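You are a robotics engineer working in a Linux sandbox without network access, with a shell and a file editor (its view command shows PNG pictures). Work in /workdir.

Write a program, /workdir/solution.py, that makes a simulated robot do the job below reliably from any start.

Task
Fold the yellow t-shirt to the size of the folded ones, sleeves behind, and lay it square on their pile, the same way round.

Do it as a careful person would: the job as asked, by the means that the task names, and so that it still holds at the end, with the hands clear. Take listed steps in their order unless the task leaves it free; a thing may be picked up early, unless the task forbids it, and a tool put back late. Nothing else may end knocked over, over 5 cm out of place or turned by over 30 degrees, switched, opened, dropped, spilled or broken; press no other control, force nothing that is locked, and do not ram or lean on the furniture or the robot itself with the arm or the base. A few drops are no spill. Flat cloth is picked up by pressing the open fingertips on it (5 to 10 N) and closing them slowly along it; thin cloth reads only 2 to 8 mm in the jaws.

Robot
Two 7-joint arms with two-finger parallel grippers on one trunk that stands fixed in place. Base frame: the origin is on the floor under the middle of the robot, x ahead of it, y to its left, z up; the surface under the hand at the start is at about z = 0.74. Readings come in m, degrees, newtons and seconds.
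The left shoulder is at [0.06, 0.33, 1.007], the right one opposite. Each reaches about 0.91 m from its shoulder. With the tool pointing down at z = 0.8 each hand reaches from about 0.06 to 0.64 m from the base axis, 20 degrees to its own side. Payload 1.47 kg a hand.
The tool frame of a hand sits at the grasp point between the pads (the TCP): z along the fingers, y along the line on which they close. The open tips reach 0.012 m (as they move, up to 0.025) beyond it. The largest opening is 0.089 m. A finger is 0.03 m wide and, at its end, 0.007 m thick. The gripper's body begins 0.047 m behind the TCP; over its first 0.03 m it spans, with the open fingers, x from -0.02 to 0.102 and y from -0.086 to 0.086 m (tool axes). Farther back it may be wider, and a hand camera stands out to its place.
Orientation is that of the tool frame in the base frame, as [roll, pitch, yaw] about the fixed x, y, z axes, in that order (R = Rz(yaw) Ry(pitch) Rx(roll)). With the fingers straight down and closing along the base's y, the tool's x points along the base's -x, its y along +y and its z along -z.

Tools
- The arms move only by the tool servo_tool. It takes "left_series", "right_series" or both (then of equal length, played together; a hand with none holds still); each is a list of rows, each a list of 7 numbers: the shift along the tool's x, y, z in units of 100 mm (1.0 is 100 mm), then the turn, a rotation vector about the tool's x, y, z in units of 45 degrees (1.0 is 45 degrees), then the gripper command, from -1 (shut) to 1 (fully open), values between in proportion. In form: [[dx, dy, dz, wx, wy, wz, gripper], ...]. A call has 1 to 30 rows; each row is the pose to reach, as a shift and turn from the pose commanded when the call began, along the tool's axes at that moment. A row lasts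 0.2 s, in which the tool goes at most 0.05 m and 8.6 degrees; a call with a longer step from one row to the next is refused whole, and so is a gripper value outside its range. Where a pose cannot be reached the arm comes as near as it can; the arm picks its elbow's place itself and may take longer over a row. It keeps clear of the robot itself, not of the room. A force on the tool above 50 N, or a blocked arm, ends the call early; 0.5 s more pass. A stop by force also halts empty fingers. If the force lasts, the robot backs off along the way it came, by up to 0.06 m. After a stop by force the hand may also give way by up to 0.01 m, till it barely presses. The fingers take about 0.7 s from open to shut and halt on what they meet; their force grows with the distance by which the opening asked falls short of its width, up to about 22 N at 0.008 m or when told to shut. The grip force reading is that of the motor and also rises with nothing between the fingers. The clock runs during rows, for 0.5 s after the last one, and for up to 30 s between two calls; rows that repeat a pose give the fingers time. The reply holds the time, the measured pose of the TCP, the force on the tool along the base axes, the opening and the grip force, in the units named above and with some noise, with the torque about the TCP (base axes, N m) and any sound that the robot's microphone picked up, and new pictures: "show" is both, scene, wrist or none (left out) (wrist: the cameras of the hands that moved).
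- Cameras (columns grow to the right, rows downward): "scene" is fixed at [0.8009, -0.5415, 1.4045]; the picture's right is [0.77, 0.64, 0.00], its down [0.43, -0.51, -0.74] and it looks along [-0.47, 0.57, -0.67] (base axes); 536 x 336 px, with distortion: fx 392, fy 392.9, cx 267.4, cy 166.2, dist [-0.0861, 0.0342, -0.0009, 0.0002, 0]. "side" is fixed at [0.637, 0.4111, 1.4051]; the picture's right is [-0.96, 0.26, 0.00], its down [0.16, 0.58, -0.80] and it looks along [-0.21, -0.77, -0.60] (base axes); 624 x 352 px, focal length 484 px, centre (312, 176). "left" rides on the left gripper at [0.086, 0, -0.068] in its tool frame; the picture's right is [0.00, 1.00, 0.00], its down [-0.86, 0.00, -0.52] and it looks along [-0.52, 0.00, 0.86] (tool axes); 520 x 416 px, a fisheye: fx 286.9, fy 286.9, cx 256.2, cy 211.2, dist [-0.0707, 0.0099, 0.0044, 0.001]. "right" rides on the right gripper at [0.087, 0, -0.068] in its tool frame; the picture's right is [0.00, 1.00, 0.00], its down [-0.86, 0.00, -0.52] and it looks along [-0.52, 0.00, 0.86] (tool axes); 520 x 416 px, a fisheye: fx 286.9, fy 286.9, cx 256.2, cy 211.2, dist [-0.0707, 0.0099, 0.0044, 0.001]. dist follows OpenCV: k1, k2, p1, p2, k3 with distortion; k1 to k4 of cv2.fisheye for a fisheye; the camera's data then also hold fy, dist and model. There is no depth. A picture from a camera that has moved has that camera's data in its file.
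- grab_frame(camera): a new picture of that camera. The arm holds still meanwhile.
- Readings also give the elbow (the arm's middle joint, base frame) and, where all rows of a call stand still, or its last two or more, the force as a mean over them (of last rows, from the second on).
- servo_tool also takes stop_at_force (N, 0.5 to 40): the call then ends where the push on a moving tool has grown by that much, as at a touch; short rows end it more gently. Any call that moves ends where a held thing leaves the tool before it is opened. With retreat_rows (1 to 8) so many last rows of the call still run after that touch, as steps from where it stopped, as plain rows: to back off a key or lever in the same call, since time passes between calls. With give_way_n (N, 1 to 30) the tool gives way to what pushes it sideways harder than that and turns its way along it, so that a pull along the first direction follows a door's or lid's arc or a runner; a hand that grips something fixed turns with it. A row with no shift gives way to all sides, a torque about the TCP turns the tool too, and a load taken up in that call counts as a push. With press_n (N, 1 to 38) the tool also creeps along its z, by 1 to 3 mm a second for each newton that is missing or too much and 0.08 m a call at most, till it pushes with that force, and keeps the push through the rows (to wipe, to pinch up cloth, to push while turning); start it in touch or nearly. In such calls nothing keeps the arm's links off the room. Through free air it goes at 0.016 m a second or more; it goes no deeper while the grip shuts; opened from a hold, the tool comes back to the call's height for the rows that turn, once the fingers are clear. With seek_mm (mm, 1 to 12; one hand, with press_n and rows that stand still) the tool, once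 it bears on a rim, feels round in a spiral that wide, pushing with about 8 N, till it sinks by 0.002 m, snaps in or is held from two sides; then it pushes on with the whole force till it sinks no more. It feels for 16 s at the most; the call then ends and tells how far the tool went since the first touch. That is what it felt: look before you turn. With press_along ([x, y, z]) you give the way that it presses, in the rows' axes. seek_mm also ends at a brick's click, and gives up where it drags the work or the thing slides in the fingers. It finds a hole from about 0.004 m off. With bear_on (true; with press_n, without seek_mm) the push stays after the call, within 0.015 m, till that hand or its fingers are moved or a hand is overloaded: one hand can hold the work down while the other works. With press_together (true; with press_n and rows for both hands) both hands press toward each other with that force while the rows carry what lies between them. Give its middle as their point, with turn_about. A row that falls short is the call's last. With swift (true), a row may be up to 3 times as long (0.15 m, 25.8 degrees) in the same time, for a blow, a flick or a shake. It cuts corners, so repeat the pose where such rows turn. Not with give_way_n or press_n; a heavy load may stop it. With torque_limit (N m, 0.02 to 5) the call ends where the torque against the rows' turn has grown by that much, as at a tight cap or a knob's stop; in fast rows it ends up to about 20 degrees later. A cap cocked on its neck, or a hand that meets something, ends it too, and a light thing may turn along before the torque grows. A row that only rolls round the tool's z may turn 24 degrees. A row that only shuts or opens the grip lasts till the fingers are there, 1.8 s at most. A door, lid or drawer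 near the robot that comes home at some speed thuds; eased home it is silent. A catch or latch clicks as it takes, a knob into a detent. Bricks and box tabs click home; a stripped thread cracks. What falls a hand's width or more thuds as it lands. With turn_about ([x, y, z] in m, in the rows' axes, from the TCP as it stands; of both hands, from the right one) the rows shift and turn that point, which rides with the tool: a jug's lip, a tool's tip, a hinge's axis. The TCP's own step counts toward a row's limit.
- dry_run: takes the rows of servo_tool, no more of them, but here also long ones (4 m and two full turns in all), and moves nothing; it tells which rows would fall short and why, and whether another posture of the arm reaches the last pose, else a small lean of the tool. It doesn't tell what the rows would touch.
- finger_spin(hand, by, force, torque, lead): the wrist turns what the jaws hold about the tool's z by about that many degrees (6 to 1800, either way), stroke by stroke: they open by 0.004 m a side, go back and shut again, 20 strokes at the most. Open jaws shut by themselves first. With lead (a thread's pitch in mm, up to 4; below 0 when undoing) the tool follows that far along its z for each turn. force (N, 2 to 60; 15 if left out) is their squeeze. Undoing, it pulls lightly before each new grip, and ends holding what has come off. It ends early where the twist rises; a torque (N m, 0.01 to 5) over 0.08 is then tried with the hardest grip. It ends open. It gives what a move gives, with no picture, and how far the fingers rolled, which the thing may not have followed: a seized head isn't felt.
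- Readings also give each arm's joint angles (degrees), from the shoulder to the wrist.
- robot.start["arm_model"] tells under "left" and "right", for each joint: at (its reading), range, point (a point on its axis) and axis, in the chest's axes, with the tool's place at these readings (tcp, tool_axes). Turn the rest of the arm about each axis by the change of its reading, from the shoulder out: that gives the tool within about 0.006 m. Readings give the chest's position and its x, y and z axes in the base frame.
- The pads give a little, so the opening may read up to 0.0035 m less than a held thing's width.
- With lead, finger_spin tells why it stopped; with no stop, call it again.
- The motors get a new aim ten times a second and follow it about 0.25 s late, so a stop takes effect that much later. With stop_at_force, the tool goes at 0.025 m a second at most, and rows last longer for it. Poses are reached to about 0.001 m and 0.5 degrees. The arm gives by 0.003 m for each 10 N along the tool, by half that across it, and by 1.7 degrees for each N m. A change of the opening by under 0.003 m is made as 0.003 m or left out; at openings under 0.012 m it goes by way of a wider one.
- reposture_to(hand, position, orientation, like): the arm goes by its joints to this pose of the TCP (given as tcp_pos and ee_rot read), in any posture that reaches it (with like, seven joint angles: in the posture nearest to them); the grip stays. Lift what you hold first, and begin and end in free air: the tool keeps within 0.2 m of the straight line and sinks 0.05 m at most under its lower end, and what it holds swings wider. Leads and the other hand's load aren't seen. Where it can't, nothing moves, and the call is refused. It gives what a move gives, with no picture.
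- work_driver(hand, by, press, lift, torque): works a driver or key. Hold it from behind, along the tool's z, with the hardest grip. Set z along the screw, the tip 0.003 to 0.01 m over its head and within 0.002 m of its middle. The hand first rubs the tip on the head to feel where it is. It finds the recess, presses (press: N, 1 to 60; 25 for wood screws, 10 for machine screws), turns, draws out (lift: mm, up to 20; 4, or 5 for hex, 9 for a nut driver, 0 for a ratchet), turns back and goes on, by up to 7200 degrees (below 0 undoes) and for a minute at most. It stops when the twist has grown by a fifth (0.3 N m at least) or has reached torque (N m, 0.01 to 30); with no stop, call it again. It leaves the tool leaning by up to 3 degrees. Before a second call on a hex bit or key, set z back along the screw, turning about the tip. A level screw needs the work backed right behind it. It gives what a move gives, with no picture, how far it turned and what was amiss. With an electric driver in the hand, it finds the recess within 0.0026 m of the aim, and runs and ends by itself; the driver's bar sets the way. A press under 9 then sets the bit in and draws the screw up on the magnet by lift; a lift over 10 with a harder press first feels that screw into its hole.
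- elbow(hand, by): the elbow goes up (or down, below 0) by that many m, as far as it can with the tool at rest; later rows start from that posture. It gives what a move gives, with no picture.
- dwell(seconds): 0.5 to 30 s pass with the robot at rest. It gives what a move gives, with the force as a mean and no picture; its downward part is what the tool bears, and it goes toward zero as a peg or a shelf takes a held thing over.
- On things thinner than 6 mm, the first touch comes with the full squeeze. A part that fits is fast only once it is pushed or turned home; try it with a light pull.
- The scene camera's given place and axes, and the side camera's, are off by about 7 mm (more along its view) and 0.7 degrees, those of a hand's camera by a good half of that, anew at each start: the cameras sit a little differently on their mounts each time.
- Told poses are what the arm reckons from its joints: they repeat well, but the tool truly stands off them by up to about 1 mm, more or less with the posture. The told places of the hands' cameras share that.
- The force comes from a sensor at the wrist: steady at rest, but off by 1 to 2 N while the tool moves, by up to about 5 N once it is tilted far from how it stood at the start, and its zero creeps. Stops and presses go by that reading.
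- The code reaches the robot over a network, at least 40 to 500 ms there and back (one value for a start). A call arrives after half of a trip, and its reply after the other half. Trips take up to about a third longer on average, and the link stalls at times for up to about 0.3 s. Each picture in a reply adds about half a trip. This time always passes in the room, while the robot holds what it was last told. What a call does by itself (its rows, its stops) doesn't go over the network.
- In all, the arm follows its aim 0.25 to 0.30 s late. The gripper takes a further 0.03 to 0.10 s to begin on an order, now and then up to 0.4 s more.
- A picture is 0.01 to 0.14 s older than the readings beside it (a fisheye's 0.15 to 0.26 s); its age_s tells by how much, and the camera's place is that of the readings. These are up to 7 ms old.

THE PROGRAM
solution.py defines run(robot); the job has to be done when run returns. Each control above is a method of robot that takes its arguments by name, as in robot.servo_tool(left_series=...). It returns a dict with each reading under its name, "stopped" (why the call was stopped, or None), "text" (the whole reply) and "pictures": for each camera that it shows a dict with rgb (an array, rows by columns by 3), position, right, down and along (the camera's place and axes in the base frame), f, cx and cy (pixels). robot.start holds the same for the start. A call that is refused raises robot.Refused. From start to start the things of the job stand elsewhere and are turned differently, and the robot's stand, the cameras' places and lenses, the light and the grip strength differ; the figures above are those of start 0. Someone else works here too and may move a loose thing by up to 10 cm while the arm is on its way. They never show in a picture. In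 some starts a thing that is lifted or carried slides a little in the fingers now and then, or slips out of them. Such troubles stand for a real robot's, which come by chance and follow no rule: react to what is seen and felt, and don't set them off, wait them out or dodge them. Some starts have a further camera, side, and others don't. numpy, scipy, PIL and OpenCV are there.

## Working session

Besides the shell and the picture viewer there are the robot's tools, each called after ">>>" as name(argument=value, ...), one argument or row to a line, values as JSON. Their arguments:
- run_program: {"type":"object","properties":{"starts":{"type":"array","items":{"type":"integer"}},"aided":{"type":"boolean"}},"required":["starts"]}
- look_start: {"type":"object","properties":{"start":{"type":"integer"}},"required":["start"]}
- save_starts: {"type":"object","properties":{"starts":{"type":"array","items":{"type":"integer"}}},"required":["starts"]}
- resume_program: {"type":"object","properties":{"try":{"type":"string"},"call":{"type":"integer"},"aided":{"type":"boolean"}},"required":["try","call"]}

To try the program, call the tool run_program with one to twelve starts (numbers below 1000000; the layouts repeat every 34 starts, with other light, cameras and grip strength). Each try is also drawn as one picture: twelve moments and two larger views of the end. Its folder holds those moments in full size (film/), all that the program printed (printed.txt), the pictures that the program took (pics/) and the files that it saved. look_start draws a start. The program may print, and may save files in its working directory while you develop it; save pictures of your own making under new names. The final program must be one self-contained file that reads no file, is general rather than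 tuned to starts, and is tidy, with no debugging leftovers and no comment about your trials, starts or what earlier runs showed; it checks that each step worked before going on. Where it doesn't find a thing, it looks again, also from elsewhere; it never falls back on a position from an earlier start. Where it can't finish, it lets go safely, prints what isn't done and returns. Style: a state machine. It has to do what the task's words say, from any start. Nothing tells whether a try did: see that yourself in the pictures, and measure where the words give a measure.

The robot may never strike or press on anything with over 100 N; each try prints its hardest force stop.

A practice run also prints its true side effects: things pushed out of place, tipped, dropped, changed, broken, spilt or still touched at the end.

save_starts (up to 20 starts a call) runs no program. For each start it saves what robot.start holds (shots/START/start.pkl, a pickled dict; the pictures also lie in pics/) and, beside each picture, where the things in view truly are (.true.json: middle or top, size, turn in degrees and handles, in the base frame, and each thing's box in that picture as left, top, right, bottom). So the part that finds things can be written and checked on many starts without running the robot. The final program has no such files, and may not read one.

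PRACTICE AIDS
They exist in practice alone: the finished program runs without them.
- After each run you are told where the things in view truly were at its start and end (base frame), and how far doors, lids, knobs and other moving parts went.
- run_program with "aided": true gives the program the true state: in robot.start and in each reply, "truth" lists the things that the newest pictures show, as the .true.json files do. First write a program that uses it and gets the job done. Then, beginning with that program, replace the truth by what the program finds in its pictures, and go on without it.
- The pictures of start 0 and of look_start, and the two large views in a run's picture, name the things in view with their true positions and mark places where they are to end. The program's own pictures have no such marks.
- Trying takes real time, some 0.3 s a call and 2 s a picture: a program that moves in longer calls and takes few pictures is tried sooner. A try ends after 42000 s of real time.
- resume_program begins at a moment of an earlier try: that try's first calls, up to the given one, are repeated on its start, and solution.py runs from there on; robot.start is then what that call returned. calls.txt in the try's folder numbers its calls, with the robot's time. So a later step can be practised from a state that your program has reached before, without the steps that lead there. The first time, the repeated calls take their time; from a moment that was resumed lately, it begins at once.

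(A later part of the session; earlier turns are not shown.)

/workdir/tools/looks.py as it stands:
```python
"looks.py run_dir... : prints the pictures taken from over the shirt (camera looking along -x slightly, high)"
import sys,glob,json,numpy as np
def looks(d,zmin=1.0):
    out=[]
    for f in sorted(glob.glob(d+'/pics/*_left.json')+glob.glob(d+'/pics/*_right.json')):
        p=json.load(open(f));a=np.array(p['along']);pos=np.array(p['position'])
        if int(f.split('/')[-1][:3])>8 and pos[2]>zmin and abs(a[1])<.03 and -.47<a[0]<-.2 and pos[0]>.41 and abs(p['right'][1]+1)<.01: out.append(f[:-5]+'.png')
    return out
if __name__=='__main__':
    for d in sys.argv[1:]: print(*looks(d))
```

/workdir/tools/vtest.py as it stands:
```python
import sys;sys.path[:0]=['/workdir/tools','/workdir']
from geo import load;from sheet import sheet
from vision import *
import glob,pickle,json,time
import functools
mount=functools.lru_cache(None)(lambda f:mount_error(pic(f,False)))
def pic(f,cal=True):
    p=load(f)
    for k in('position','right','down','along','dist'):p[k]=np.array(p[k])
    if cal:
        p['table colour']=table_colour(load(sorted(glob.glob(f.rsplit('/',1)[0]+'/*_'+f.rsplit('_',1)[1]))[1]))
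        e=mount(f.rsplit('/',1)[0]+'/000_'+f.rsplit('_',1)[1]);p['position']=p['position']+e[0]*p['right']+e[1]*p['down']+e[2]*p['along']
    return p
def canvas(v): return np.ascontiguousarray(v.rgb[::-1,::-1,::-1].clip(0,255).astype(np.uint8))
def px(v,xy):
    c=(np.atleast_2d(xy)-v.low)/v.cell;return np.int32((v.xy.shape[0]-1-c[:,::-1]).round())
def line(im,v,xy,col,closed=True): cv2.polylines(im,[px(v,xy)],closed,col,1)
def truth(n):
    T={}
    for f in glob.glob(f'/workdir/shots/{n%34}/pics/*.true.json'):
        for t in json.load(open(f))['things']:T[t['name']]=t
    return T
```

```bash
cd /workdir && sed -n 990,1400p solution.py
```

```text
        self.shirt_at = place.place([0.2, 0])
        hands.go(joined(raised, hold(yaws, travel, HANG, gap)))
        wider = (hold(yaws, travel, HANG, g) for g in np.arange(gap + 0.02, 0.56, 0.02))
        wider = list(itertools.takewhile(lambda station: all(station.values()), wider))
        if wider:
            hands.move(joined(*wider), 0.021, stop_at_force=2.0)
        hands.expect_hold(HANDS)
        gap = np.linalg.norm(hands.pose["left"].tip - hands.pose["right"].tip) - 0.008
        place = place_for(gap)
        self.shirt_at = place.place([0.2, 0])
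        hands.go(joined(*laying(yaws, travel, gap)), 0.04)
        self.lays[-1], self.holds, self.mishaps = name, [hands.pose[h].tip[:2] for h in HANDS], 0
        self.front_up = None if name == "corners" else front_up != turns_over
        hands.let_go({h: SIDE[h] * line if pinches[h][0].inward @ across[h] > 0.8 else -place.u for h in HANDS}, 0.03)

    def lay_by_corners(self, name, corners, travels):
        """Lays the shirt down towards the robot from two jutting corners, the left hand's first."""
        self.hang_and_lay(name, {h: [corner_grip(*corner)] for h, corner in zip(HANDS, corners)},
                          {h: corner[1] for h, corner in zip(HANDS, corners)}, self.place_to_spread, travels, drag=0.05)

    def lay_from_hem(self, name, side, place, travels):
        """Lays the shirt down from the corners of its hem, the left hand on that side of it."""
        grips = {h: end_grips(self.cloth, self.hem, side * SIDE[h], 0.012, 0.026, (0, 25, 50), tilt=4) for h in HANDS}
        self.hang_and_lay(name, grips, {h: -side * SIDE[h] * self.hem.v for h in HANDS},
                          lambda _: Frame(place.place([0.035, 0]), place.angle), travels)

    def left_side(self):
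        """The side of the shirt for the left hand, and whether it ends face down that way; it does not where that would cross the arms."""
        side = 1 if self.front_up else -1
        return (side, True) if side * self.hem.v[1] > -0.3 else (-side, False)

    def arc(self, hand, grip, pose, crease, drop, lean):
        """The way of a pinch in an arc over a crease (a frame on it, with `u` the way of the fold).
        It ends low, mirrored and leaning back towards the crease."""
        way, radius = crease.u, max(0.02, -crease.local(grip.spot)[0])
        turn = 2 * wrap(crease.angle - heading(grip.inward))
        poses = []
        for angle in np.linspace(0, np.pi, 9)[1:]:
            share = (1 - np.cos(angle)) / 2
            height = drop * angle / np.pi + 0.75 * radius * abs(np.sin(angle)) ** 0.8
            tilt = pose.lean - way * share * (pose.lean @ way + lean)
            poses.append(reaching(hand, at(grip.spot + way * 2 * radius * share, TABLE + height), pose.yaw + turn * share, tilt))
        return poses

    def fold(self, choices, crease, drop):
        """Folds over the crease with the best of these choices of pinches, each with its drawback; false if the arms can follow none.
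        After two mishaps in a row, only one hand folds."""
        hands, options = self.hands, []
        for (drawback, pinches), lean in itertools.product(choices, (22, 0)):
            arcs = {h: self.arc(h, grip, pose, crease, drop, lean) for h, (grip, pose) in pinches.items()}
            twists = [twist(h, pose.p, pose.yaw) if pose else np.inf for h, arc in arcs.items() for pose in arc]
            if max(twists) < 45 and (len(pinches) == 1 or self.mishaps < 2):
                options.append((drawback + max(twists) + 2 * (22 - lean), pinches, arcs))
        for _, pinches, arcs in sorted(options, key=lambda option: option[0]):
            if self.can(pinches, {h: arc + leaving(h, arc[-1], crease.u, 0.025)[2:] for h, arc in arcs.items()}):
                break
        else:
            return False
        self.take_up(pinches)
        hands.go(arcs, 0.04)
        self.mishaps = 0
        hands.let_go(dict.fromkeys(pinches, crease.u), 0.025)
        if len(pinches) == 2:
            hands.park()
        return True

    def put_on_pile(self, choices, fold, length):
        """Lifts the packet by its fold, lets it down beyond the pile's collar end and draws it back over the pile.
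        Where the hands do not reach that far, they swing it out and drop as it flies; an upright hand stays higher,
        as the cloth hangs lower from it. They aim a little to the right, as the flap that lies inside swells."""
        hands, pile, top = self.hands, Frame(self.pile.place([0, -0.003]), self.pile.angle), self.pile_height
        half = self.pile_size[0] / 2
        end, reach = 0.021 - half, functools.partial(reaching, beyond=0.005)

        def hold(u, height):
            offsets = {h: -fold.local(grip.spot)[1] for h, (grip, _) in pinches.items()}
            return {h: reach(h, at(pile.place([u, offsets[h]]), top + height), pose.yaw + wrap(pile.angle - fold.angle - 180),
                             lean * pile.u - 180 * offsets[h] * pile.v) for h, (_, pose) in pinches.items()}

        def swung(far, back, height):
            return {h: pose and reach(h, at(pose.tip[:2] - pile.u * back, top + height + 0.03 * max(0.0, -pose.R[2, 2] - 0.4)),
                                      pose.yaw, pose.lean * (1 - 2.6 * back)) for h, pose in hold(far, length).items()}

        def swings(far):
            return far < half - 0.01

        def laying(far):
            run = far - end
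            if swings(far):
                strokes = [(0.07, length), (0.14, length), (0.07, length), (0.0, length - 0.008),
                           (0.005, max(length - 0.149, 0.55 * run + 0.02)), (min(0.03, run / 2.5), max(0.055, 0.55 * run))]
                down = [swung(far, *stroke) for stroke in strokes]
            else:
                down = [hold(far, length - 0.03), hold(far - run / 2, length / 2 - 0.015)]
            return down + [hold(end + min(0.025, run / 2.5), 0.037), hold(end, 0.026)]

        for (_, pinches), lean in itertools.product(sorted(choices, key=lambda choice: choice[0])[:8], (25, 5)):
            far = next((u for u in np.arange(half + 0.035, -0.07, -0.003)
                        if all(hold(u, length).values()) and all(all(station.values()) for station in laying(u))), None)
            if far is None:
                continue
            lift = [{h: reaching(h, at(grip.spot + grip.inward * u, z), pose.yaw, pose.lean) for h, (grip, pose) in pinches.items()}
                    for u, z in ((0.005, TABLE + 0.04), (0.05, TABLE + 0.13), (0.1, top + length + 0.02))] + [hold(far, length)]
            down = laying(far)
            if self.can(pinches, {h: way + leaving(h, way[-1], -pile.u, 0.04)[2:] for h, way in joined(*lift, *down).items()}):
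                break
        else:
            raise OutOfReach("the arms cannot carry the packet to the pile")
        self.take_up(pinches)
        hands.go(joined(*lift), 0.035, hold=3)
        hands.expect_hold(HANDS)
        self.shirt_at, self.pulls = pile.origin, 0
        hands.go(joined(*down), [0.149 if swings(far) else 0.03] * (len(down) - 2) + [0.03, 0.03], 25, swift=True)
        hands.let_go(dict.fromkeys(HANDS, -pile.u), 0.04)
        hands.park()

    def drawing_out(self, hand):
        """The way on which one hand lays the hanging shirt down at its full length."""
        place = self.place_to_draw_out(hand)
        for travel in (0.54, 0.48, 0.42, 0.36, 0.3):
            tips = [at(place.place([u, 0]), TABLE + height) for u, height in ((travel, 0.52), (travel / 2, 0.24), (0.0, 0.015))]
            way = [reaching(hand, tip, middle_yaw(hand, tip)) for tip in tips]
            if all(way):
                break
        return way

    def best_to_draw_out(self, choices):
        """The best of these choices of one pinch from which the shirt can be drawn out."""
        ways = {h: self.drawing_out(h) for h in HANDS}
        for _, pinches in sorted(choices, key=lambda choice: choice[0])[:20]:
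            if self.can(pinches, {h: [self.raised(h, pose), *ways[h]] for h, (_, pose) in pinches.items()}):
                return pinches
        raise OutOfReach("the arms cannot take the shirt up")

    def lift_and_draw_out(self, pinches):
        self.take_up(pinches)
        self.hands.go({h: self.raised(h, pose) for h, (_, pose) in pinches.items()})
        self.lower()

    @staticmethod
    def raised(hand, pose):
        return reaching(hand, pose.tip + [0, 0, 0.4], pose.yaw)

    def lower(self):
        """Lays down, drawn out lengthwise, whatever still hangs from a hand, and clears the hands."""
        hands = self.hands
        held = [h for h in hands.holding() if hands.pose[h].p[2] > TABLE + 0.12]
        if len(held) == 1:
            hand, other = held[0], HANDS[held[0] == "left"]
            way = self.drawing_out(hand)
            if hands.move({other: parked(other).but(width=hands.pose[other].width)}) and hands.move({hand: way}):
                self.lays[-1], self.holds = "one corner", [way[-1].tip[:2]]
                self.shirt_at = way[1].tip[:2]
        elif held:
            hands.move({h: reaching(h, at(hands.pose[h].tip, TABLE + 0.1), hands.pose[h].yaw) or hands.pose[h] for h in held})
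        hands.clear()

    # -- states

    def survey(self):
        """Finds the table, the shirt and the pile."""
        self.hands.unwind(HANDS)
        pictures = self.look_round()
        self.shirt_at, pile_at = find_on_table(pictures)
        if self.shirt_at is None:
            raise Trouble("the yellow shirt is not in view")
        self.find_pile(pile_at)
        self.table = Table(pictures, self.pile, self.pile_size)
        return "assess"

    def assess(self):
        """Tells from the way the shirt lies what it needs next. The more often a lay has been tried, the less is asked of it."""
        cloth, last, hem_lays = self.find_shirt(), self.lays[-1], self.lays.count("hem")
        if self.on_pile(cloth):
            return "take_off"
        self.body, fit = fit_flat_shirt(cloth, self.table.edge)
        if fit > 0.8 or self.front_up is None:
            self.front_up = cloth.shows_print
        self.hem, length = find_hem(cloth)
        flat = fit > max(0.8, 0.92 - 0.04 * hem_lays) and cloth.area > 0.129 - 0.003 * hem_lays
        if flat and not self.front_up and self.body.u[0] < -0.85:
            return "fold_side"
        if not self.hem and last in ("turn", "hem"):
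            across = normal(self.holds[0] - self.holds[1])
            self.hem = Frame(np.mean(self.holds, axis=0), heading(across * np.sign(across @ (cloth.centre - self.holds[0]))))
        if not self.hem or cloth.area < 0.07 and last != "turn":
            tight = last and cloth.area < 0.06 and cloth.length < 0.42
            return "draw_out" if tight or self.lays[-2:] == ["corners"] * 2 else "spread"
        self.sleeves = find_sleeves(cloth, self.hem, self.holds)
        partly_hidden = length < 0.275 - 0.03 * self.lays.count("sleeves") and last != "turn"
        if self.sleeves and (partly_hidden or last == "hem" and hem_lays % 2 == 0):
            return "lay_by_sleeves"
        return "lay_by_hem"

    def overhang(self, tip):
        """How far a place lies from the last hold, or from the line through the last two."""
        if len(self.holds) == 2:
            return abs(normal(unit(self.holds[0] - self.holds[1])) @ (tip - self.holds[0]))
        return np.linalg.norm(tip - (self.holds[0] if self.holds else self.cloth.centre))

    def spread(self):
        """Opens a heap out by two corners that lie far apart, if possible with the one that hung lowest."""
        def worth(pair):
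            return np.linalg.norm(pair[0][0] - pair[1][0]) + 2 * bool(self.holds) * max(self.overhang(tip) for tip, _, _ in pair)

        for pair in sorted(itertools.combinations(self.cloth.corners(), 2), key=worth, reverse=True)[:4]:
            try:
                self.lay_by_corners("corners", sorted(pair, key=lambda corner: -corner[0][1]), (0.47, 0.42, 0.37))
                return "assess"
            except OutOfReach:
                continue
        return "draw_out"

    def draw_out(self):
        """Lets the shirt fall open from one corner, if possible one of the hem or the one that hung lowest,
        and lays it down at its full length."""
        def worth(tip):
            return -abs(self.hem.local(tip)[0]) if self.hem else self.overhang(tip)

        choices = [(drawback - 300 * worth(corner[0]), pinches)
                   for corner in self.cloth.corners() for drawback, pinches in self.singles([corner_grip(*corner)])]
        self.lift_and_draw_out(self.best_to_draw_out(choices))
        return "assess"

    def take_off(self):
        """Lifts the shirt off the pile and lays it on the table, to begin afresh."""
        cloth, pile = self.find_shirt(0.4, self.pile_height + 0.012), self.pile
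        inside = np.minimum(cloth.depth(cloth.cells), (self.pile_size / 2 - np.abs(pile.local(cloth.cells))).min(axis=1))
        spots = cloth.cells[inside >= min(0.035, inside.max())]
        spot = spots[np.argmax(pile.local(spots).sum(axis=1))]
        grips = [flat_grip(spot, across, self.pile_height + 0.02) for across in (pile.u, pile.v)]
        (hand, (grip, pose)), = self.best_to_draw_out(self.singles(grips)).items()
        grip.z = self.hands.feel(hand, pose)
        self.lays = [None]
        self.lift_and_draw_out({hand: (grip, grip.shut(pose, 0))})
        return "survey"

    def lay_by_sleeves(self):
        """Hangs the shirt by its sleeves, which unrolls its hem."""
        self.lay_by_corners("sleeves", self.sleeves[::-self.left_side()[0]], (0.4, 0.36))
        return "assess"

    def turn(self):
        """Lays the shirt down sideways from its hem, so that the hands can change corners."""
        self.lay_from_hem("turn", self.left_side()[0], self.place_to_turn(), (0.3, 0.25, 0.2, 0.15))
        return "assess"

    def lay_by_hem(self):
        """Hangs the shirt by its hem and lays it on its front, collar towards the robot."""
        side, face_down = self.left_side()
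        if not face_down:
            return "turn"
        self.lay_from_hem("hem", side, self.place_to_fold(), (0.435, 0.41))
        return "assess"

    def flap(self, side, start, end):
        """The grips on what sticks out beyond the pile's width on that side and stretch of the body; none if nothing does."""
        body, half = self.body, self.pile_size[1] / 2
        points = body.local(self.cloth.outline) * [1, side]
        points = points[(start < points[:, 0]) & (points[:, 0] < end)]
        out = points[:, 1].max(initial=0)
        if out < half + 0.012:
            return []
        stations = points[points[:, 1] > max(half, out - 0.025), 0]
        if start < 0:
            first, variants = stations.min() + 0.022, [(0.0, 0), (0.025, 0), (0.05, 0)]
        else:
            first, variants = np.median(stations), [(0.0, turn) for turn in (0, 25, -25, 50, -50)]
        return [edge_grip(self.cloth, body.place([first + shift, side * (out - 0.02)]), direction(body.angle - side * 90 + turn),
                          0.022, 0.036, tilt=3, drawback=400 * shift + 0.6 * abs(turn)) for shift, turn in variants]

    def collar_end(self):
        """How far the shirt reaches along its body; what is tucked in or hangs over the table's edge is not seen."""
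        return max(self.cloth.box(self.body)[1][0], SHIRT_LENGTH)

    def fold_side(self):
        """Folds a side with its sleeve over onto the back, to the pile's width: with both hands if they reach, else piece by piece."""
        body, half = self.body, self.pile_size[1] / 2
        low, high = self.find_shirt().box(body)
        if self.on_pile(self.cloth):
            return "check"
        if abs(low[0] + self.pile_size[0] - SHIRT_LENGTH) < 0.03:
            return "carry"
        if not (abs(low[0]) < 0.04 and low[1] < 0.03 - half and high[1] > half - 0.03 and -0.06 < high[0] - SHIRT_LENGTH < 0.035):
            return "assess"
        for side in (-1, 1):
            corner, waist, sleeve = (self.flap(side, start, end) for start, end in zip(FLAP_ENDS, FLAP_ENDS[1:]))
            if corner or sleeve or waist:
                break
        else:
            return "fold_hem"

        def crease(hands):
            hem_end, collar_end = (body.place([u, side * (half - inset)]) for u, inset in zip((0, SHIRT_LENGTH), CREASE_INSETS[hands]))
            return Frame(hem_end, heading(collar_end - hem_end) - side * 90)

        both = [choice for hand_grips in ((corner, sleeve), (sleeve, corner)) if corner and sleeve
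                for choice in self.pairs(dict(zip(HANDS, hand_grips)))]
        if self.fold(both, crease(2), 0.014) or any(self.fold(self.singles(grips), crease(1), 0.014) for grips in (corner, sleeve, waist)):
            return "fold_side"
        raise OutOfReach("the arms cannot fold this side")

    def fold_hem(self):
        """Folds the hem up to the collar, to the pile's length: by its corners if the hands reach them, else by its middle."""
        body = self.body
        line = self.collar_end() - self.pile_size[0] + 0.011
        corners = {h: end_grips(self.cloth, body, -SIDE[h], 0.022, 0.032, (0, 15, -15, 30), tilt=4) for h in HANDS}
        low, high = self.cloth.box(body)
        hem = np.mean([body.local(corners[h][0].spot) for h in HANDS], axis=0)
        shoulders = np.array([2 * line - hem[0], (low[1] + high[1]) / 2])
        crease = Frame(body.place((hem + shoulders) / 2), body.angle + heading(shoulders - hem))
        middle = [edge_grip(self.cloth, body.place(hem), direction(body.angle + turn), 0.035, 0.053, tilt=4, drawback=abs(turn))
                  for turn in (0, 20, -20, 40, -40)]
        if not (self.fold(self.pairs(corners, (10, 16, 22)), crease, 0.022) or self.fold(self.singles(middle), crease, 0.022)):
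            raise OutOfReach("the arms cannot fold the hem up")
        self.shirt_at = body.place([line + self.pile_size[0] / 2, 0])
        return "carry"

    def carry(self):
        """Takes the packet by its fold and lays it on the pile, which brings its front up."""
        self.find_pile(self.pile.origin)
        low, high = self.find_shirt(0.35, TABLE + 0.012).box(self.body)
        size = np.array([self.collar_end(), high[1]]) - low
        if np.abs(size - self.pile_size + [0.005, 0.01]).max() > 0.03 and self.begin_afresh("the packet is not of the pile's size"):
            return "draw_out"
        fold = Frame(self.body.place([low[0], (low[1] + high[1]) / 2]), self.body.angle)
        corners = {h: end_grips(self.cloth, fold, -SIDE[h], 0.022, 0.03, [0], tilt=6) for h in HANDS}
        self.put_on_pile(self.pairs(corners, (10, 16, 22)), fold, size[0])
        return "check"

    def check(self):
        """Measures the shirt against the pile, and takes it off again unless it lies neatly; of the first attempt a margin is asked."""
        cloth = self.find_shirt(0.36, self.pile_height + 0.012)
        self.hands.travel({})
        low, high = cloth.box(self.pile)
        faults = departures(cloth, self.pile, self.pile_size)
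        if cloth.shows_print and 0.015 < self.pile_size[0] / 2 - high[0] < 0.12 and self.pulls < 2:
            return "straighten"
        fault = max(faults, key=faults.get)
        if faults[fault] <= (0.92 if self.attempt == 1 else 1):
            print("The shirt lies folded on the pile, {:.3f} by {:.3f} m.".format(*(high - low)))
            return "done"
        if not self.begin_afresh(fault):
            raise Unfinished(fault)
        return "take_off" if self.on_pile(cloth) else "survey"

    def straighten(self):
        """Draws a collar that has landed short up to the pile's end, which also pulls the shirt smooth."""
        hands, pile, top = self.hands, self.pile, self.pile_height
        self.pulls += 1
        end = self.cloth.box(pile)[1][0]
        grip = edge_grip(self.cloth, pile.place([end - 0.02, 0]), -pile.u, 0.04, 0.054, tilt=5, z=top + 0.005)
        pull = (self.pile_size[0] / 2 - end + 0.005) * pile.u
        for _, pose in sorted(grip.poses("left"), key=lambda found: found[0]):
            way = [reaching("left", at(grip.spot + share * pull, top + 0.022), pose.yaw, pose.lean - share * 18 * pile.u)
                   for share in (0.2, 1)]
            if hands.can({"left": (grip, pose)}, {"left": way + leaving("left", way[-1], pile.u, 0.025)[2:]}):
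                self.take_up({"left": (grip, pose)})
                hands.go({"left": way}, 0.012)
                hands.let_go({"left": pile.u}, 0.025)
                break
        return "check"

    def recover(self):
        """Lays down what the hands still hold, parks them and goes back to where the job can be taken up again."""
        self.mishaps += 1
        self.lower()
        self.hands.unwind(HANDS)
        return self.resume


# How often each state may be entered, and which state follows if the arms cannot make its move or if it goes wrong.
TRIES = {"survey": 7, "assess": 32, "spread": 12, "draw_out": 12, "take_off": 6, "lay_by_sleeves": 8, "turn": 12, "lay_by_hem": 20,
         "fold_side": 36, "fold_hem": 9, "carry": 9, "check": 15, "straighten": 8, "recover": 15}
OUT_OF_REACH = {"lay_by_sleeves": "lay_by_hem", "turn": "draw_out", "lay_by_hem": "draw_out", "fold_side": "draw_out",
                "fold_hem": "draw_out", "carry": "draw_out", "draw_out": "assess", "take_off": "draw_out"}
AFTER_TROUBLE = {"survey": "survey", "fold_side": "fold_side", "fold_hem": "fold_side", "carry": "fold_side",
                 "check": "check", "straighten": "check"}


def run(robot):
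    job, state, visits = Job(robot), "survey", dict.fromkeys(TRIES, 0)
    try:
        while state != "done":
            visits[state] += 1
            if visits[state] > TRIES[state]:
                raise Unfinished(f"the step {state} did not work")
            try:
                state = getattr(job, state)()
            except OutOfReach as trouble:
                print(f"{state}: {trouble}")
                state = OUT_OF_REACH[state]
            except (Trouble, robot.Refused) as trouble:
                print(f"{state}: {trouble}")
                state, job.resume = "recover", AFTER_TROUBLE.get(state, "assess")
    except Unfinished as reason:
        job.recover()
        print(f"The shirt is not neatly folded on the pile: {reason}.")
```

```bash
cd /workdir && cat tools/mockall.sh; sed -n 1,40p tools/mocksol.py; (SOL=/workdir/solution.py MOCK_FILE=/workdir/tools/mocksol.py timeout 550 python3 tools/mock.py $(seq 0 2 33) > /tmp/m0.txt 2>&1 &  SOL=/workdir/solution.py MOCK_FILE=/workdir/tools/mocksol.py timeout 550 python3 tools/mock.py $(seq 1 2 33) > /tmp/m1.txt 2>&1; wait); cut -c1-200 /tmp/m0.txt /tmp/m1.txt | tail -80
```

```text
cd /workdir; python3 tools/mock.py ${@:-$(seq 0 33)} | tr '\n' ';'; echo; bash tools/digest.sh /tmp/mock/log.txt
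import runpy,pickle,sys,os,types
sys.path[:0]=['/workdir','/workdir/tools']
TABLES=pickle.load(open('/workdir/tools/tables.pkl','rb'))
def run(robot):
    m=types.ModuleType('sol');exec(compile(open(os.environ.get('SOL','/tmp/cand.py')).read(),'sol','exec'),m.__dict__)
    m.Table=lambda *a:TABLES[int(os.environ['MOCK_START'])%34]
    m.run(robot)
The shirt lies folded on the pile, 0.225 by 0.188 m.
0 placed 170
The shirt lies folded on the pile, 0.225 by 0.188 m.
2 placed 170
The shirt lies folded on the pile, 0.225 by 0.188 m.
4 placed 168
The shirt lies folded on the pile, 0.225 by 0.188 m.
6 placed 159
The shirt lies folded on the pile, 0.225 by 0.188 m.
8 placed 159
The shirt lies folded on the pile, 0.225 by 0.188 m.
10 placed 156
The shirt lies folded on the pile, 0.225 by 0.188 m.
12 placed 159
lay_by_sleeves: the arms cannot take the shirt up by these corners
The shirt lies folded on the pile, 0.224 by 0.188 m.
14 placed 157
The shirt lies folded on the pile, 0.225 by 0.188 m.
16 placed 162
The shirt lies folded on the pile, 0.226 by 0.189 m.
18 placed 159
The shirt lies folded on the pile, 0.225 by 0.188 m.
20 placed 158
The shirt lies folded on the pile, 0.224 by 0.189 m.
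22 placed 157
The shirt lies folded on the pile, 0.225 by 0.188 m.
24 placed 164
The shirt lies folded on the pile, 0.225 by 0.188 m.
26 placed 171
The shirt lies folded on the pile, 0.225 by 0.188 m.
28 placed 157
The shirt lies folded on the pile, 0.225 by 0.188 m.
30 placed 171
The shirt lies folded on the pile, 0.225 by 0.188 m.
32 placed 162
The shirt lies folded on the pile, 0.225 by 0.188 m.
1 placed 183
The shirt lies folded on the pile, 0.225 by 0.188 m.
3 placed 183
The shirt lies folded on the pile, 0.225 by 0.188 m.
5 placed 179
The shirt lies folded on the pile, 0.225 by 0.188 m.
7 placed 179
The shirt lies folded on the pile, 0.225 by 0.188 m.
9 placed 182
The shirt lies folded on the pile, 0.226 by 0.190 m.
11 placed 182
The shirt lies folded on the pile, 0.225 by 0.189 m.
13 placed 180
The shirt lies folded on the pile, 0.225 by 0.188 m.
15 placed 181
The shirt lies folded on the pile, 0.225 by 0.188 m.
17 placed 181
lay_by_sleeves: the arms cannot take the shirt up by these corners
The shirt lies folded on the pile, 0.225 by 0.188 m.
19 placed 164
The shirt lies folded on the pile, 0.226 by 0.189 m.
21 placed 182
The shirt lies folded on the pile, 0.225 by 0.188 m.
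23 placed 181
The shirt lies folded on the pile, 0.225 by 0.188 m.
25 placed 181
The shirt lies folded on the pile, 0.225 by 0.188 m.
27 placed 192
The shirt lies folded on the pile, 0.224 by 0.188 m.
29 placed 191
The shirt lies folded on the pile, 0.225 by 0.188 m.
31 placed 183
The shirt lies folded on the pile, 0.225 by 0.188 m.
33 placed 182
```

```bash
cd /workdir && cp solution.py old/solution_033.py && for n in core vision job; do cp $n.py old/${n}_033.py; done && python3 -m pyflakes solution.py 2>&1 | head; grep -n "log(\|open(\|truth" solution.py
```

```text
python3.13: No module named pyflakes
288:    light = np.log(picture["rgb"].mean(axis=2, dtype=np.float32) + 30)
298:    return np.median(np.log(r / g)[warm]), np.median((b / g)[warm])
347:            self.red, self.blue = np.log(r / g) - red, b / g / blue
468:    shade = gaussian_filter1d(view.read(np.log(view.rgb @ [1, 1, 2] + 8), places), 3, axis=0, mode="wrap")
```

>>> run_program(
  starts=[1000,1001,1002,1003,1004,1005,1006,1007,1008,1052,1053,1054],
)

```text
start 1000: the program ran to its end; ended at 248 s after 99 calls; force stops 0; side effects: none; picture: runs/033_start1000/film.png
truly, at the start (base frame, m): yellow t-shirt middle [0.458, -0.028, 0.766], its own corners (two of the hem, then the upper outer ends) [[0.474, -0.038, 0.741], [0.452, 0.025, 0.741], [0.438, 0.065, 0.745], [0.508, -0.113, 0.741]], the middle of its top edge [0.481, 0.084, 0.741], 24% lying open; folded teal t-shirt middle [0.405, 0.321, 0.792], turned -96.0 degrees; folded cream t-shirt middle [0.404, 0.317, 0.771], turned -95.0 degrees; folded blue t-shirt middle [0.409, 0.309, 0.75], turned -98.0 degrees
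truly, at the end (base frame, m): yellow t-shirt middle [0.392, 0.326, 0.816], its own corners (two of the hem, then the upper outer ends) [[0.507, 0.367, 0.808], [0.492, 0.302, 0.816], [0.422, 0.297, 0.811], [0.388, 0.35, 0.813]], the middle of its top edge [0.505, 0.314, 0.813], 26% lying open; porcelain jug middle [0.326, -0.637, 0.774], turned -130.0 degrees; folded teal t-shirt middle [0.405, 0.321, 0.792], turned -96.0 degrees; caddy stopper middle [0.43, -0.56, 0.75], turned -90.0 degrees; folded cream t-shirt middle [0.404, 0.317, 0.771], turned -95.0 degrees; small tea caddy middle [0.32, -0.725, 0.77], turned -90.0 degrees; small tea cup middle [0.435, -0.64, 0.758], turned -90.0 degrees; folded blue t-shirt middle [0.409, 0.309, 0.75], turned -98.0 degrees
The shirt lies folded on the pile, 0.231 by 0.193 m.

start 1001: the program ran to its end; ended at 263 s after 106 calls; force stops 0; side effects: none; picture: runs/033_start1001/film.png
truly, at the start (base frame, m): yellow t-shirt middle [0.474, -0.03, 0.766], its own corners (two of the hem, then the upper outer ends) [[0.487, -0.043, 0.741], [0.48, 0.023, 0.741], [0.475, 0.065, 0.745], [0.504, -0.124, 0.741]], the middle of its top edge [0.521, 0.075, 0.741], 24% lying open; folded teal t-shirt middle [0.508, 0.335, 0.792], turned -60.0 degrees; folded cream t-shirt middle [0.506, 0.33, 0.771], turned -59.0 degrees; folded blue t-shirt middle [0.515, 0.328, 0.75], turned -62.0 degrees
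truly, at the end (base frame, m): yellow t-shirt middle [0.497, 0.33, 0.816], its own corners (two of the hem, then the upper outer ends) [[0.565, 0.432, 0.808], [0.61, 0.351, 0.814], [0.53, 0.315, 0.815], [0.472, 0.369, 0.811]], the middle of its top edge [0.596, 0.383, 0.809], 27% lying open; porcelain jug middle [0.326, -0.637, 0.774], turned -130.0 degrees; caddy stopper middle [0.43, -0.56, 0.75], turned -90.0 degrees; small tea cup middle [0.435, -0.64, 0.758], turned -90.0 degrees; small tea caddy middle [0.32, -0.725, 0.77], turned -90.0 degrees; folded teal t-shirt middle [0.508, 0.335, 0.792], turned -60.0 degrees
The shirt lies folded on the pile, 0.231 by 0.196 m.

start 1002: the program ran to its end; ended at 249 s after 104 calls; force stops 0; side effects: none; picture: runs/033_start1002/film.png
truly, at the start (base frame, m): yellow t-shirt middle [0.626, -0.198, 0.766], its own corners (two of the hem, then the upper outer ends) [[0.644, -0.204, 0.741], [0.608, -0.148, 0.741], [0.584, -0.113, 0.745], [0.695, -0.268, 0.741]], the middle of its top edge [0.621, -0.083, 0.741], 24% lying open; folded teal t-shirt middle [0.526, 0.178, 0.792], turned -83.0 degrees; folded cream t-shirt middle [0.527, 0.183, 0.771], turned -82.0 degrees; folded blue t-shirt middle [0.534, 0.177, 0.75], turned -85.0 degrees; caddy stopper middle [0.48, -0.66, 0.75], turned -90.0 degrees
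truly, at the end (base frame, m): yellow t-shirt middle [0.517, 0.178, 0.818], its own corners (two of the hem, then the upper outer ends) [[0.616, 0.238, 0.807], [0.622, 0.153, 0.808], [0.512, 0.136, 0.817], [0.52, 0.208, 0.816]], the middle of its top edge [0.632, 0.191, 0.804], 25% lying open; porcelain jug middle [0.376, -0.737, 0.774], turned -130.0 degrees
The shirt lies folded on the pile, 0.236 by 0.182 m.

start 1003: the program ran to its end; ended at 273 s after 153 calls; force stops 0; side effects: none; picture: runs/033_start1003/film.png
truly, at the start (base frame, m): yellow t-shirt middle [0.479, 0.076, 0.766], its own corners (two of the hem, then the upper outer ends) [[0.497, 0.068, 0.741], [0.466, 0.127, 0.741], [0.445, 0.164, 0.745], [0.542, -0.001, 0.741]], the middle of its top edge [0.484, 0.19, 0.741], 24% lying open; folded teal t-shirt middle [0.518, 0.372, 0.792], turned -88.0 degrees; folded cream t-shirt middle [0.519, 0.374, 0.771], turned -86.0 degrees; folded blue t-shirt middle [0.525, 0.367, 0.75], turned -89.0 degrees; caddy stopper middle [0.43, -0.46, 0.75], turned -90.0 degrees
truly, at the end (base frame, m): yellow t-shirt middle [0.506, 0.37, 0.816], its own corners (two of the hem, then the upper outer ends) [[0.612, 0.425, 0.807], [0.611, 0.339, 0.809], [0.536, 0.341, 0.811], [0.518, 0.402, 0.813]], the middle of its top edge [0.618, 0.371, 0.805], 26% lying open; porcelain jug middle [0.326, -0.537, 0.774], turned -130.0 degrees; small tea caddy middle [0.32, -0.625, 0.77], turned -90.0 degrees; small tea cup middle [0.435, -0.54, 0.758], turned -90.0 degrees; caddy stopper middle [0.43, -0.46, 0.75], turned -90.0 degrees; small tea cup middle [0.42, -0.625, 0.758], turned -90.0 degrees; folded teal t-shirt middle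 [0.518, 0.372, 0.792], turned -88.0 degrees
The shirt lies folded on the pile, 0.231 by 0.195 m.

start 1004: the program ran to its end; ended at 277 s after 116 calls; force stops 1, the hardest at 50 N; side effects: none; picture: runs/033_start1004/film.png
truly, at the start (base frame, m): yellow t-shirt middle [0.526, 0.084, 0.766], its own corners (two of the hem, then the upper outer ends) [[0.545, 0.081, 0.741], [0.5, 0.13, 0.741], [0.471, 0.161, 0.745], [0.606, 0.025, 0.741]], the middle of its top edge [0.503, 0.196, 0.741], 24% lying open; folded teal t-shirt middle [0.517, 0.413, 0.792], turned -56.0 degrees; folded cream t-shirt middle [0.515, 0.408, 0.771], turned -55.0 degrees; folded blue t-shirt middle [0.524, 0.407, 0.75], turned -58.0 degrees
truly, at the end (base frame, m): yellow t-shirt middle [0.501, 0.397, 0.822], its own corners (two of the hem, then the upper outer ends) [[0.515, 0.476, 0.822], [0.574, 0.443, 0.804], [0.508, 0.432, 0.82], [0.484, 0.425, 0.826]], the middle of its top edge [0.588, 0.464, 0.805], 25% lying open; porcelain jug middle [0.326, -0.537, 0.774], turned -130.0 degrees; small tea caddy middle [0.32, -0.625, 0.77], turned -90.0 degrees; small tea cup middle [0.435, -0.54, 0.758], turned -90.0 degrees; caddy stopper middle [0.43, -0.46, 0.75], turned -90.0 degrees; small tea cup middle [0.42, -0.625, 0.758], turned -90.0 degrees; folded teal t-shirt middle [0.517, 0.413, 0.792], turned -56.0 degrees; folded cream t-shirt middle [0.515, 0.408, 0.771], turned -55.0 degrees
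lay_by_hem: stopped in row 18 (right hand): the force on the tool passed its limit at 50 N (the readings are from after the stop); the commanded pose is now the measured one
The shirt lies folded on the pile, 0.223 by 0.188 m.

start 1005: the program ran to its end; ended at 259 s after 109 calls; force stops 0; side effects: none; picture: runs/033_start1005/film.png
truly, at the start (base frame, m): yellow t-shirt middle [0.606, -0.112, 0.766], its own corners (two of the hem, then the upper outer ends) [[0.623, -0.121, 0.741], [0.597, -0.059, 0.741], [0.58, -0.021, 0.745], [0.662, -0.193, 0.741]], the middle of its top edge [0.621, 0.002, 0.741], 24% lying open; folded teal t-shirt middle [0.541, 0.357, 0.792], turned -78.0 degrees; folded cream t-shirt middle [0.541, 0.362, 0.771], turned -77.0 degrees; folded blue t-shirt middle [0.548, 0.358, 0.75], turned -80.0 degrees
truly, at the end (base frame, m): yellow t-shirt middle [0.534, 0.358, 0.817], its own corners (two of the hem, then the upper outer ends) [[0.623, 0.416, 0.807], [0.647, 0.312, 0.81], [0.587, 0.4, 0.815], [0.594, 0.346, 0.83]], the middle of its top edge [0.636, 0.383, 0.804], 27% lying open
The shirt lies folded on the pile, 0.231 by 0.201 m.

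start 1006: the program ran to its end; ended at 274 s after 103 calls; force stops 0; side effects: none; picture: runs/033_start1006/film.png
truly, at the start (base frame, m): yellow t-shirt middle [0.504, -0.101, 0.766], its own corners (two of the hem, then the upper outer ends) [[0.519, -0.113, 0.741], [0.502, -0.048, 0.741], [0.49, -0.007, 0.745], [0.548, -0.19, 0.741]], the middle of its top edge [0.534, 0.01, 0.741], 24% lying open; folded teal t-shirt middle [0.428, 0.285, 0.792], turned -77.0 degrees; folded cream t-shirt middle [0.428, 0.289, 0.771], turned -76.0 degrees; folded blue t-shirt middle [0.436, 0.286, 0.75], turned -79.0 degrees
truly, at the end (base frame, m): yellow t-shirt middle [0.416, 0.275, 0.817], its own corners (two of the hem, then the upper outer ends) [[0.509, 0.353, 0.812], [0.523, 0.279, 0.804], [0.424, 0.257, 0.811], [0.418, 0.298, 0.823]], the middle of its top edge [0.532, 0.284, 0.808], 26% lying open; folded teal t-shirt middle [0.428, 0.285, 0.792], turned -77.0 degrees; porcelain jug middle [0.326, -0.737, 0.774], turned -130.0 degrees; caddy stopper middle [0.43, -0.66, 0.75], turned -90.0 degrees; folded cream t-shirt middle [0.428, 0.289, 0.771], turned -76.0 degrees
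The shirt lies folded on the pile, 0.236 by 0.178 m.

start 1007: the program ran to its end; ended at 283 s after 106 calls; force stops 0; side effects: none; picture: runs/033_start1007/film.png
truly, at the start (base frame, m): yellow t-shirt middle [0.497, 0.112, 0.766], its own corners (two of the hem, then the upper outer ends) [[0.515, 0.106, 0.741], [0.479, 0.163, 0.741], [0.456, 0.198, 0.745], [0.565, 0.041, 0.741]], the middle of its top edge [0.493, 0.227, 0.741], 24% lying open; folded teal t-shirt middle [0.472, 0.423, 0.792], turned -112.0 degrees; folded cream t-shirt middle [0.469, 0.424, 0.771], turned -111.0 degrees; folded blue t-shirt middle [0.472, 0.419, 0.75], turned -113.0 degrees; caddy stopper middle [0.43, -0.46, 0.75], turned -90.0 degrees
truly, at the end (base frame, m): yellow t-shirt middle [0.456, 0.431, 0.816], its own corners (two of the hem, then the upper outer ends) [[0.576, 0.433, 0.809], [0.553, 0.364, 0.806], [0.505, 0.472, 0.821], [0.466, 0.451, 0.814]], the middle of its top edge [0.55, 0.376, 0.81], 25% lying open; porcelain jug middle [0.326, -0.537, 0.774], turned -130.0 degrees; small tea caddy middle [0.32, -0.625, 0.77], turned -90.0 degrees; folded teal t-shirt middle [0.472, 0.423, 0.792], turned -112.0 degrees; small tea cup middle [0.435, -0.54, 0.758], turned -90.0 degrees; caddy stopper middle [0.43, -0.46, 0.75], turned -90.0 degrees; folded cream t-shirt middle [0.469, 0.424, 0.771], turned -111.0 degrees; small tea cup middle [0.42, -0.625, 0.758], turned -90.0 degrees; folded blue t-shirt middle [0.472, 0.419, 0.75], turned -113.0 degrees
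The shirt lies folded on the pile, 0.225 by 0.188 m.

start 1008: the program ran to its end; ended at 210 s after 92 calls; force stops 0; side effects: none; picture: runs/033_start1008/film.png
truly, at the start (base frame, m): yellow t-shirt middle [0.553, -0.061, 0.766], its own corners (two of the hem, then the upper outer ends) [[0.572, -0.063, 0.741], [0.525, -0.015, 0.741], [0.495, 0.014, 0.745], [0.635, -0.116, 0.741]], the middle of its top edge [0.524, 0.051, 0.741], 24% lying open; folded teal t-shirt middle [0.476, 0.272, 0.792], turned -89.0 degrees; folded cream t-shirt middle [0.477, 0.273, 0.771], turned -88.0 degrees; folded blue t-shirt middle [0.481, 0.266, 0.75], turned -91.0 degrees; caddy stopper middle [0.43, -0.61, 0.75], turned -90.0 degrees
truly, at the end (base frame, m): yellow t-shirt middle [0.458, 0.266, 0.817], its own corners (two of the hem, then the upper outer ends) [[0.557, 0.302, 0.81], [0.561, 0.242, 0.805], [0.461, 0.26, 0.809], [0.447, 0.295, 0.811]], the middle of its top edge [0.577, 0.264, 0.806], 24% lying open; porcelain jug middle [0.326, -0.687, 0.774], turned -130.0 degrees; caddy stopper middle [0.43, -0.61, 0.75], turned -90.0 degrees
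The shirt lies folded on the pile, 0.229 by 0.174 m.

start 1052: the program ran to its end; ended at 235 s after 94 calls; force stops 0; side effects: none; picture: runs/033_start1052/film.png
truly, at the start (base frame, m): yellow t-shirt middle [0.611, 0.149, 0.766], its own corners (two of the hem, then the upper outer ends) [[0.626, 0.137, 0.741], [0.611, 0.202, 0.741], [0.6, 0.243, 0.745], [0.653, 0.059, 0.741]], the middle of its top edge [0.644, 0.259, 0.741], 24% lying open; caddy stopper middle [0.48, -0.41, 0.75], turned -90.0 degrees; bamboo tongs middle [0.58, -0.46, 0.748], turned -102.0 degrees; porcelain jug middle [0.376, -0.487, 0.774], turned -130.0 degrees; small tea cup middle [0.485, -0.49, 0.758], turned -90.0 degrees; folded teal t-shirt middle [0.586, 0.507, 0.792], turned -62.0 degrees
truly, at the end (base frame, m): yellow t-shirt middle [0.563, 0.494, 0.82], its own corners (two of the hem, then the upper outer ends) [[0.606, 0.582, 0.804], [0.655, 0.482, 0.804], [0.591, 0.479, 0.812], [0.585, 0.488, 0.819]], the middle of its top edge [0.672, 0.547, 0.804], 26% lying open; porcelain jug middle [0.376, -0.487, 0.774], turned -130.0 degrees; small tea caddy middle [0.37, -0.575, 0.77], turned -90.0 degrees; small tea cup middle [0.47, -0.575, 0.758], turned -90.0 degrees; small tea cup middle [0.485, -0.49, 0.758], turned -90.0 degrees; caddy stopper middle [0.48, -0.41, 0.75], turned -90.0 degrees
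The shirt lies folded on the pile, 0.233 by 0.187 m.

start 1053: the program ran to its end; ended at 305 s after 115 calls; force stops 0; side effects: none; picture: runs/033_start1053/film.png
truly, at the start (base frame, m): yellow t-shirt middle [0.55, 0.085, 0.766], its own corners (two of the hem, then the upper outer ends) [[0.564, 0.072, 0.741], [0.556, 0.138, 0.741], [0.55, 0.18, 0.745], [0.581, -0.008, 0.741]], the middle of its top edge [0.596, 0.191, 0.741], 24% lying open; folded teal t-shirt middle [0.668, 0.39, 0.792], turned -91.0 degrees; folded cream t-shirt middle [0.668, 0.39, 0.771], turned -90.0 degrees; folded blue t-shirt middle [0.673, 0.382, 0.75], turned -93.0 degrees
truly, at the end (base frame, m): yellow t-shirt middle [0.656, 0.39, 0.818], its own corners (two of the hem, then the upper outer ends) [[0.754, 0.424, 0.811], [0.745, 0.34, 0.815], [0.695, 0.341, 0.814], [0.676, 0.41, 0.81]], the middle of its top edge [0.765, 0.388, 0.806], 25% lying open; porcelain jug middle [0.426, -0.537, 0.774], turned -130.0 degrees; small tea caddy middle [0.42, -0.625, 0.77], turned -90.0 degrees
The shirt lies folded on the pile, 0.239 by 0.190 m.

start 1054: the program ran to its end; ended at 264 s after 109 calls; force stops 0; side effects: none; picture: runs/033_start1054/film.png
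truly, at the start (base frame, m): yellow t-shirt middle [0.635, -0.174, 0.766], its own corners (two of the hem, then the upper outer ends) [[0.653, -0.18, 0.741], [0.618, -0.123, 0.741], [0.596, -0.088, 0.745], [0.703, -0.246, 0.741]], the middle of its top edge [0.633, -0.059, 0.741], 24% lying open; folded teal t-shirt middle [0.679, 0.262, 0.792], turned -59.0 degrees; folded cream t-shirt middle [0.677, 0.257, 0.771], turned -58.0 degrees; folded blue t-shirt middle [0.685, 0.255, 0.75], turned -61.0 degrees; caddy stopper middle [0.58, -0.71, 0.75], turned -90.0 degrees; porcelain jug middle [0.476, -0.787, 0.774], turned -130.0 degrees
truly, at the end (base frame, m): yellow t-shirt middle [0.669, 0.253, 0.818], its own corners (two of the hem, then the upper outer ends) [[0.743, 0.349, 0.811], [0.751, 0.262, 0.823], [0.693, 0.262, 0.826], [0.704, 0.244, 0.827]], the middle of its top edge [0.756, 0.322, 0.808], 26% lying open
The shirt lies folded on the pile, 0.230 by 0.198 m.
```

```bash
cd /workdir && cat tools/fin.py && LAST=1 python3 tools/fin.py v/f033.png 4 033 1000 1001 1002 1003 1004 1005 1006 1007 1008 1052 1053 1054
```

```text
"fin.py out cols RUN start... : the look of each check (log-free runs), laid flat in the true pile frame with the pile's true outline; LAST=1 only the last"
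import sys,os,re,json;sys.path[:0]=['/workdir/tools']
from vtest import *
from looks import looks
def checks(run,n):
    t=truth(int(n))['folded teal t-shirt'];fr=Frame(t['centre'][:2],t['yaw']+90);res=[]
    for f in looks(f'/workdir/runs/{run}_start{n}'):
        p=json.load(open(f[:-4]+'.json'))
        if abs(p['position'][2]-(.812+.36))<.025 and np.linalg.norm(np.array(p['position'][:2])-fr.origin)<.15:
            p=pic(f);c=View(p,.812,fr.origin).shirt()
            if c and np.linalg.norm(c.centre-fr.origin)<.1: res.append((f,p,fr,c))
    return res
def flat(p,fr,h=.16,res=.001,z=.812):
    s=np.arange(-h,h,res);uv=np.stack(np.meshgrid(-s,-s,indexing='ij'),-1)
    xy=fr.place(uv);im=cv2.remap(p['rgb'],*project(p,np.dstack([xy,np.full(xy.shape[:2],z)])),cv2.INTER_CUBIC)
    c=len(s)//2;im=np.uint8(np.clip(im*(185/np.percentile(im[c-50:c+50,c-50:c+50,0],60)),0,255))[...,::-1].copy()
    a,b=int(.229/2/res),int(.189/2/res);cv2.rectangle(im,(c-b,c-a),(c+b,c+a),(255,0,0),1)
    return im
if __name__=='__main__':
    out,cols,run=sys.argv[1],int(sys.argv[2]),sys.argv[3];ims=[];lab=[];S=np.array([.229,.189])
    for n in sys.argv[4:]:
        C=checks(run,n)
        for f,p,fr,c in C[-1:] if os.environ.get('LAST') else C:
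            ims.append(flat(p,fr));lab.append(f'{n}/{f.split("/")[-1][:5]}');lo,hi=c.box(fr)
            print(lab[-1],'L',int(n)%34,'near/right',np.int32(1000*(lo+S/2)),'far/left',np.int32(1000*(hi-S/2)),'sz,ed,sq,col,jut',[round(float(v),2) for v in departures(c,fr,S).values()])
    sheet(ims,cols,out,1.0,lab)
1000/127_l L 14 near/right [0 8] far/left [-1  9] sz,ed,sq,col,jut [0.14, 0.37, 0.38, 0.22, 0.49]
1001/134_l L 15 near/right [-1  2] far/left [-1  7] sz,ed,sq,col,jut [0.21, 0.29, 0.29, 0.02, 0.67]
1002/133_l L 16 near/right [3 5] far/left [ 8 -2] sz,ed,sq,col,jut [0.31, 0.34, 0.03, 0.15, 0.57]
1003/181_l L 17 near/right [-2  1] far/left [0 6] sz,ed,sq,col,jut [0.2, 0.27, 0.4, 0.06, 0.72]
1004/144_l L 18 near/right [-3 -2] far/left [-11  -3] sz,ed,sq,col,jut [0.12, 0.44, 0.5, 0.22, 0.48]
1005/139_l L 19 near/right [2 1] far/left [ 2 11] sz,ed,sq,col,jut [0.4, 0.46, 0.27, 0.08, 0.61]
1006/131_l L 20 near/right [-3 -1] far/left [  1 -14] sz,ed,sq,col,jut [0.53, 0.56, 0.09, 0.54, 0.24]
1007/136_l L 21 near/right [-6  3] far/left [-9  0] sz,ed,sq,col,jut [0.22, 0.38, 0.13, 0.48, 0.73]
1008/117_l L 22 near/right [-6 -1] far/left [ -7 -17] sz,ed,sq,col,jut [0.64, 0.7, 0.05, 0.55, 0.27]
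1052/121_l L 32 near/right [-9  4] far/left [-6  0] sz,ed,sq,col,jut [0.12, 0.38, 0.2, 0.53, 0.42]
1053/144_l L 33 near/right [0 1] far/left [ 4 -3] sz,ed,sq,col,jut [0.21, 0.18, 0.36, 0.21, 0.57]
1054/137_l L 0 near/right [-1 -3] far/left [-2  3] sz,ed,sq,col,jut [0.28, 0.16, 0.13, 0.3, 0.5]
```

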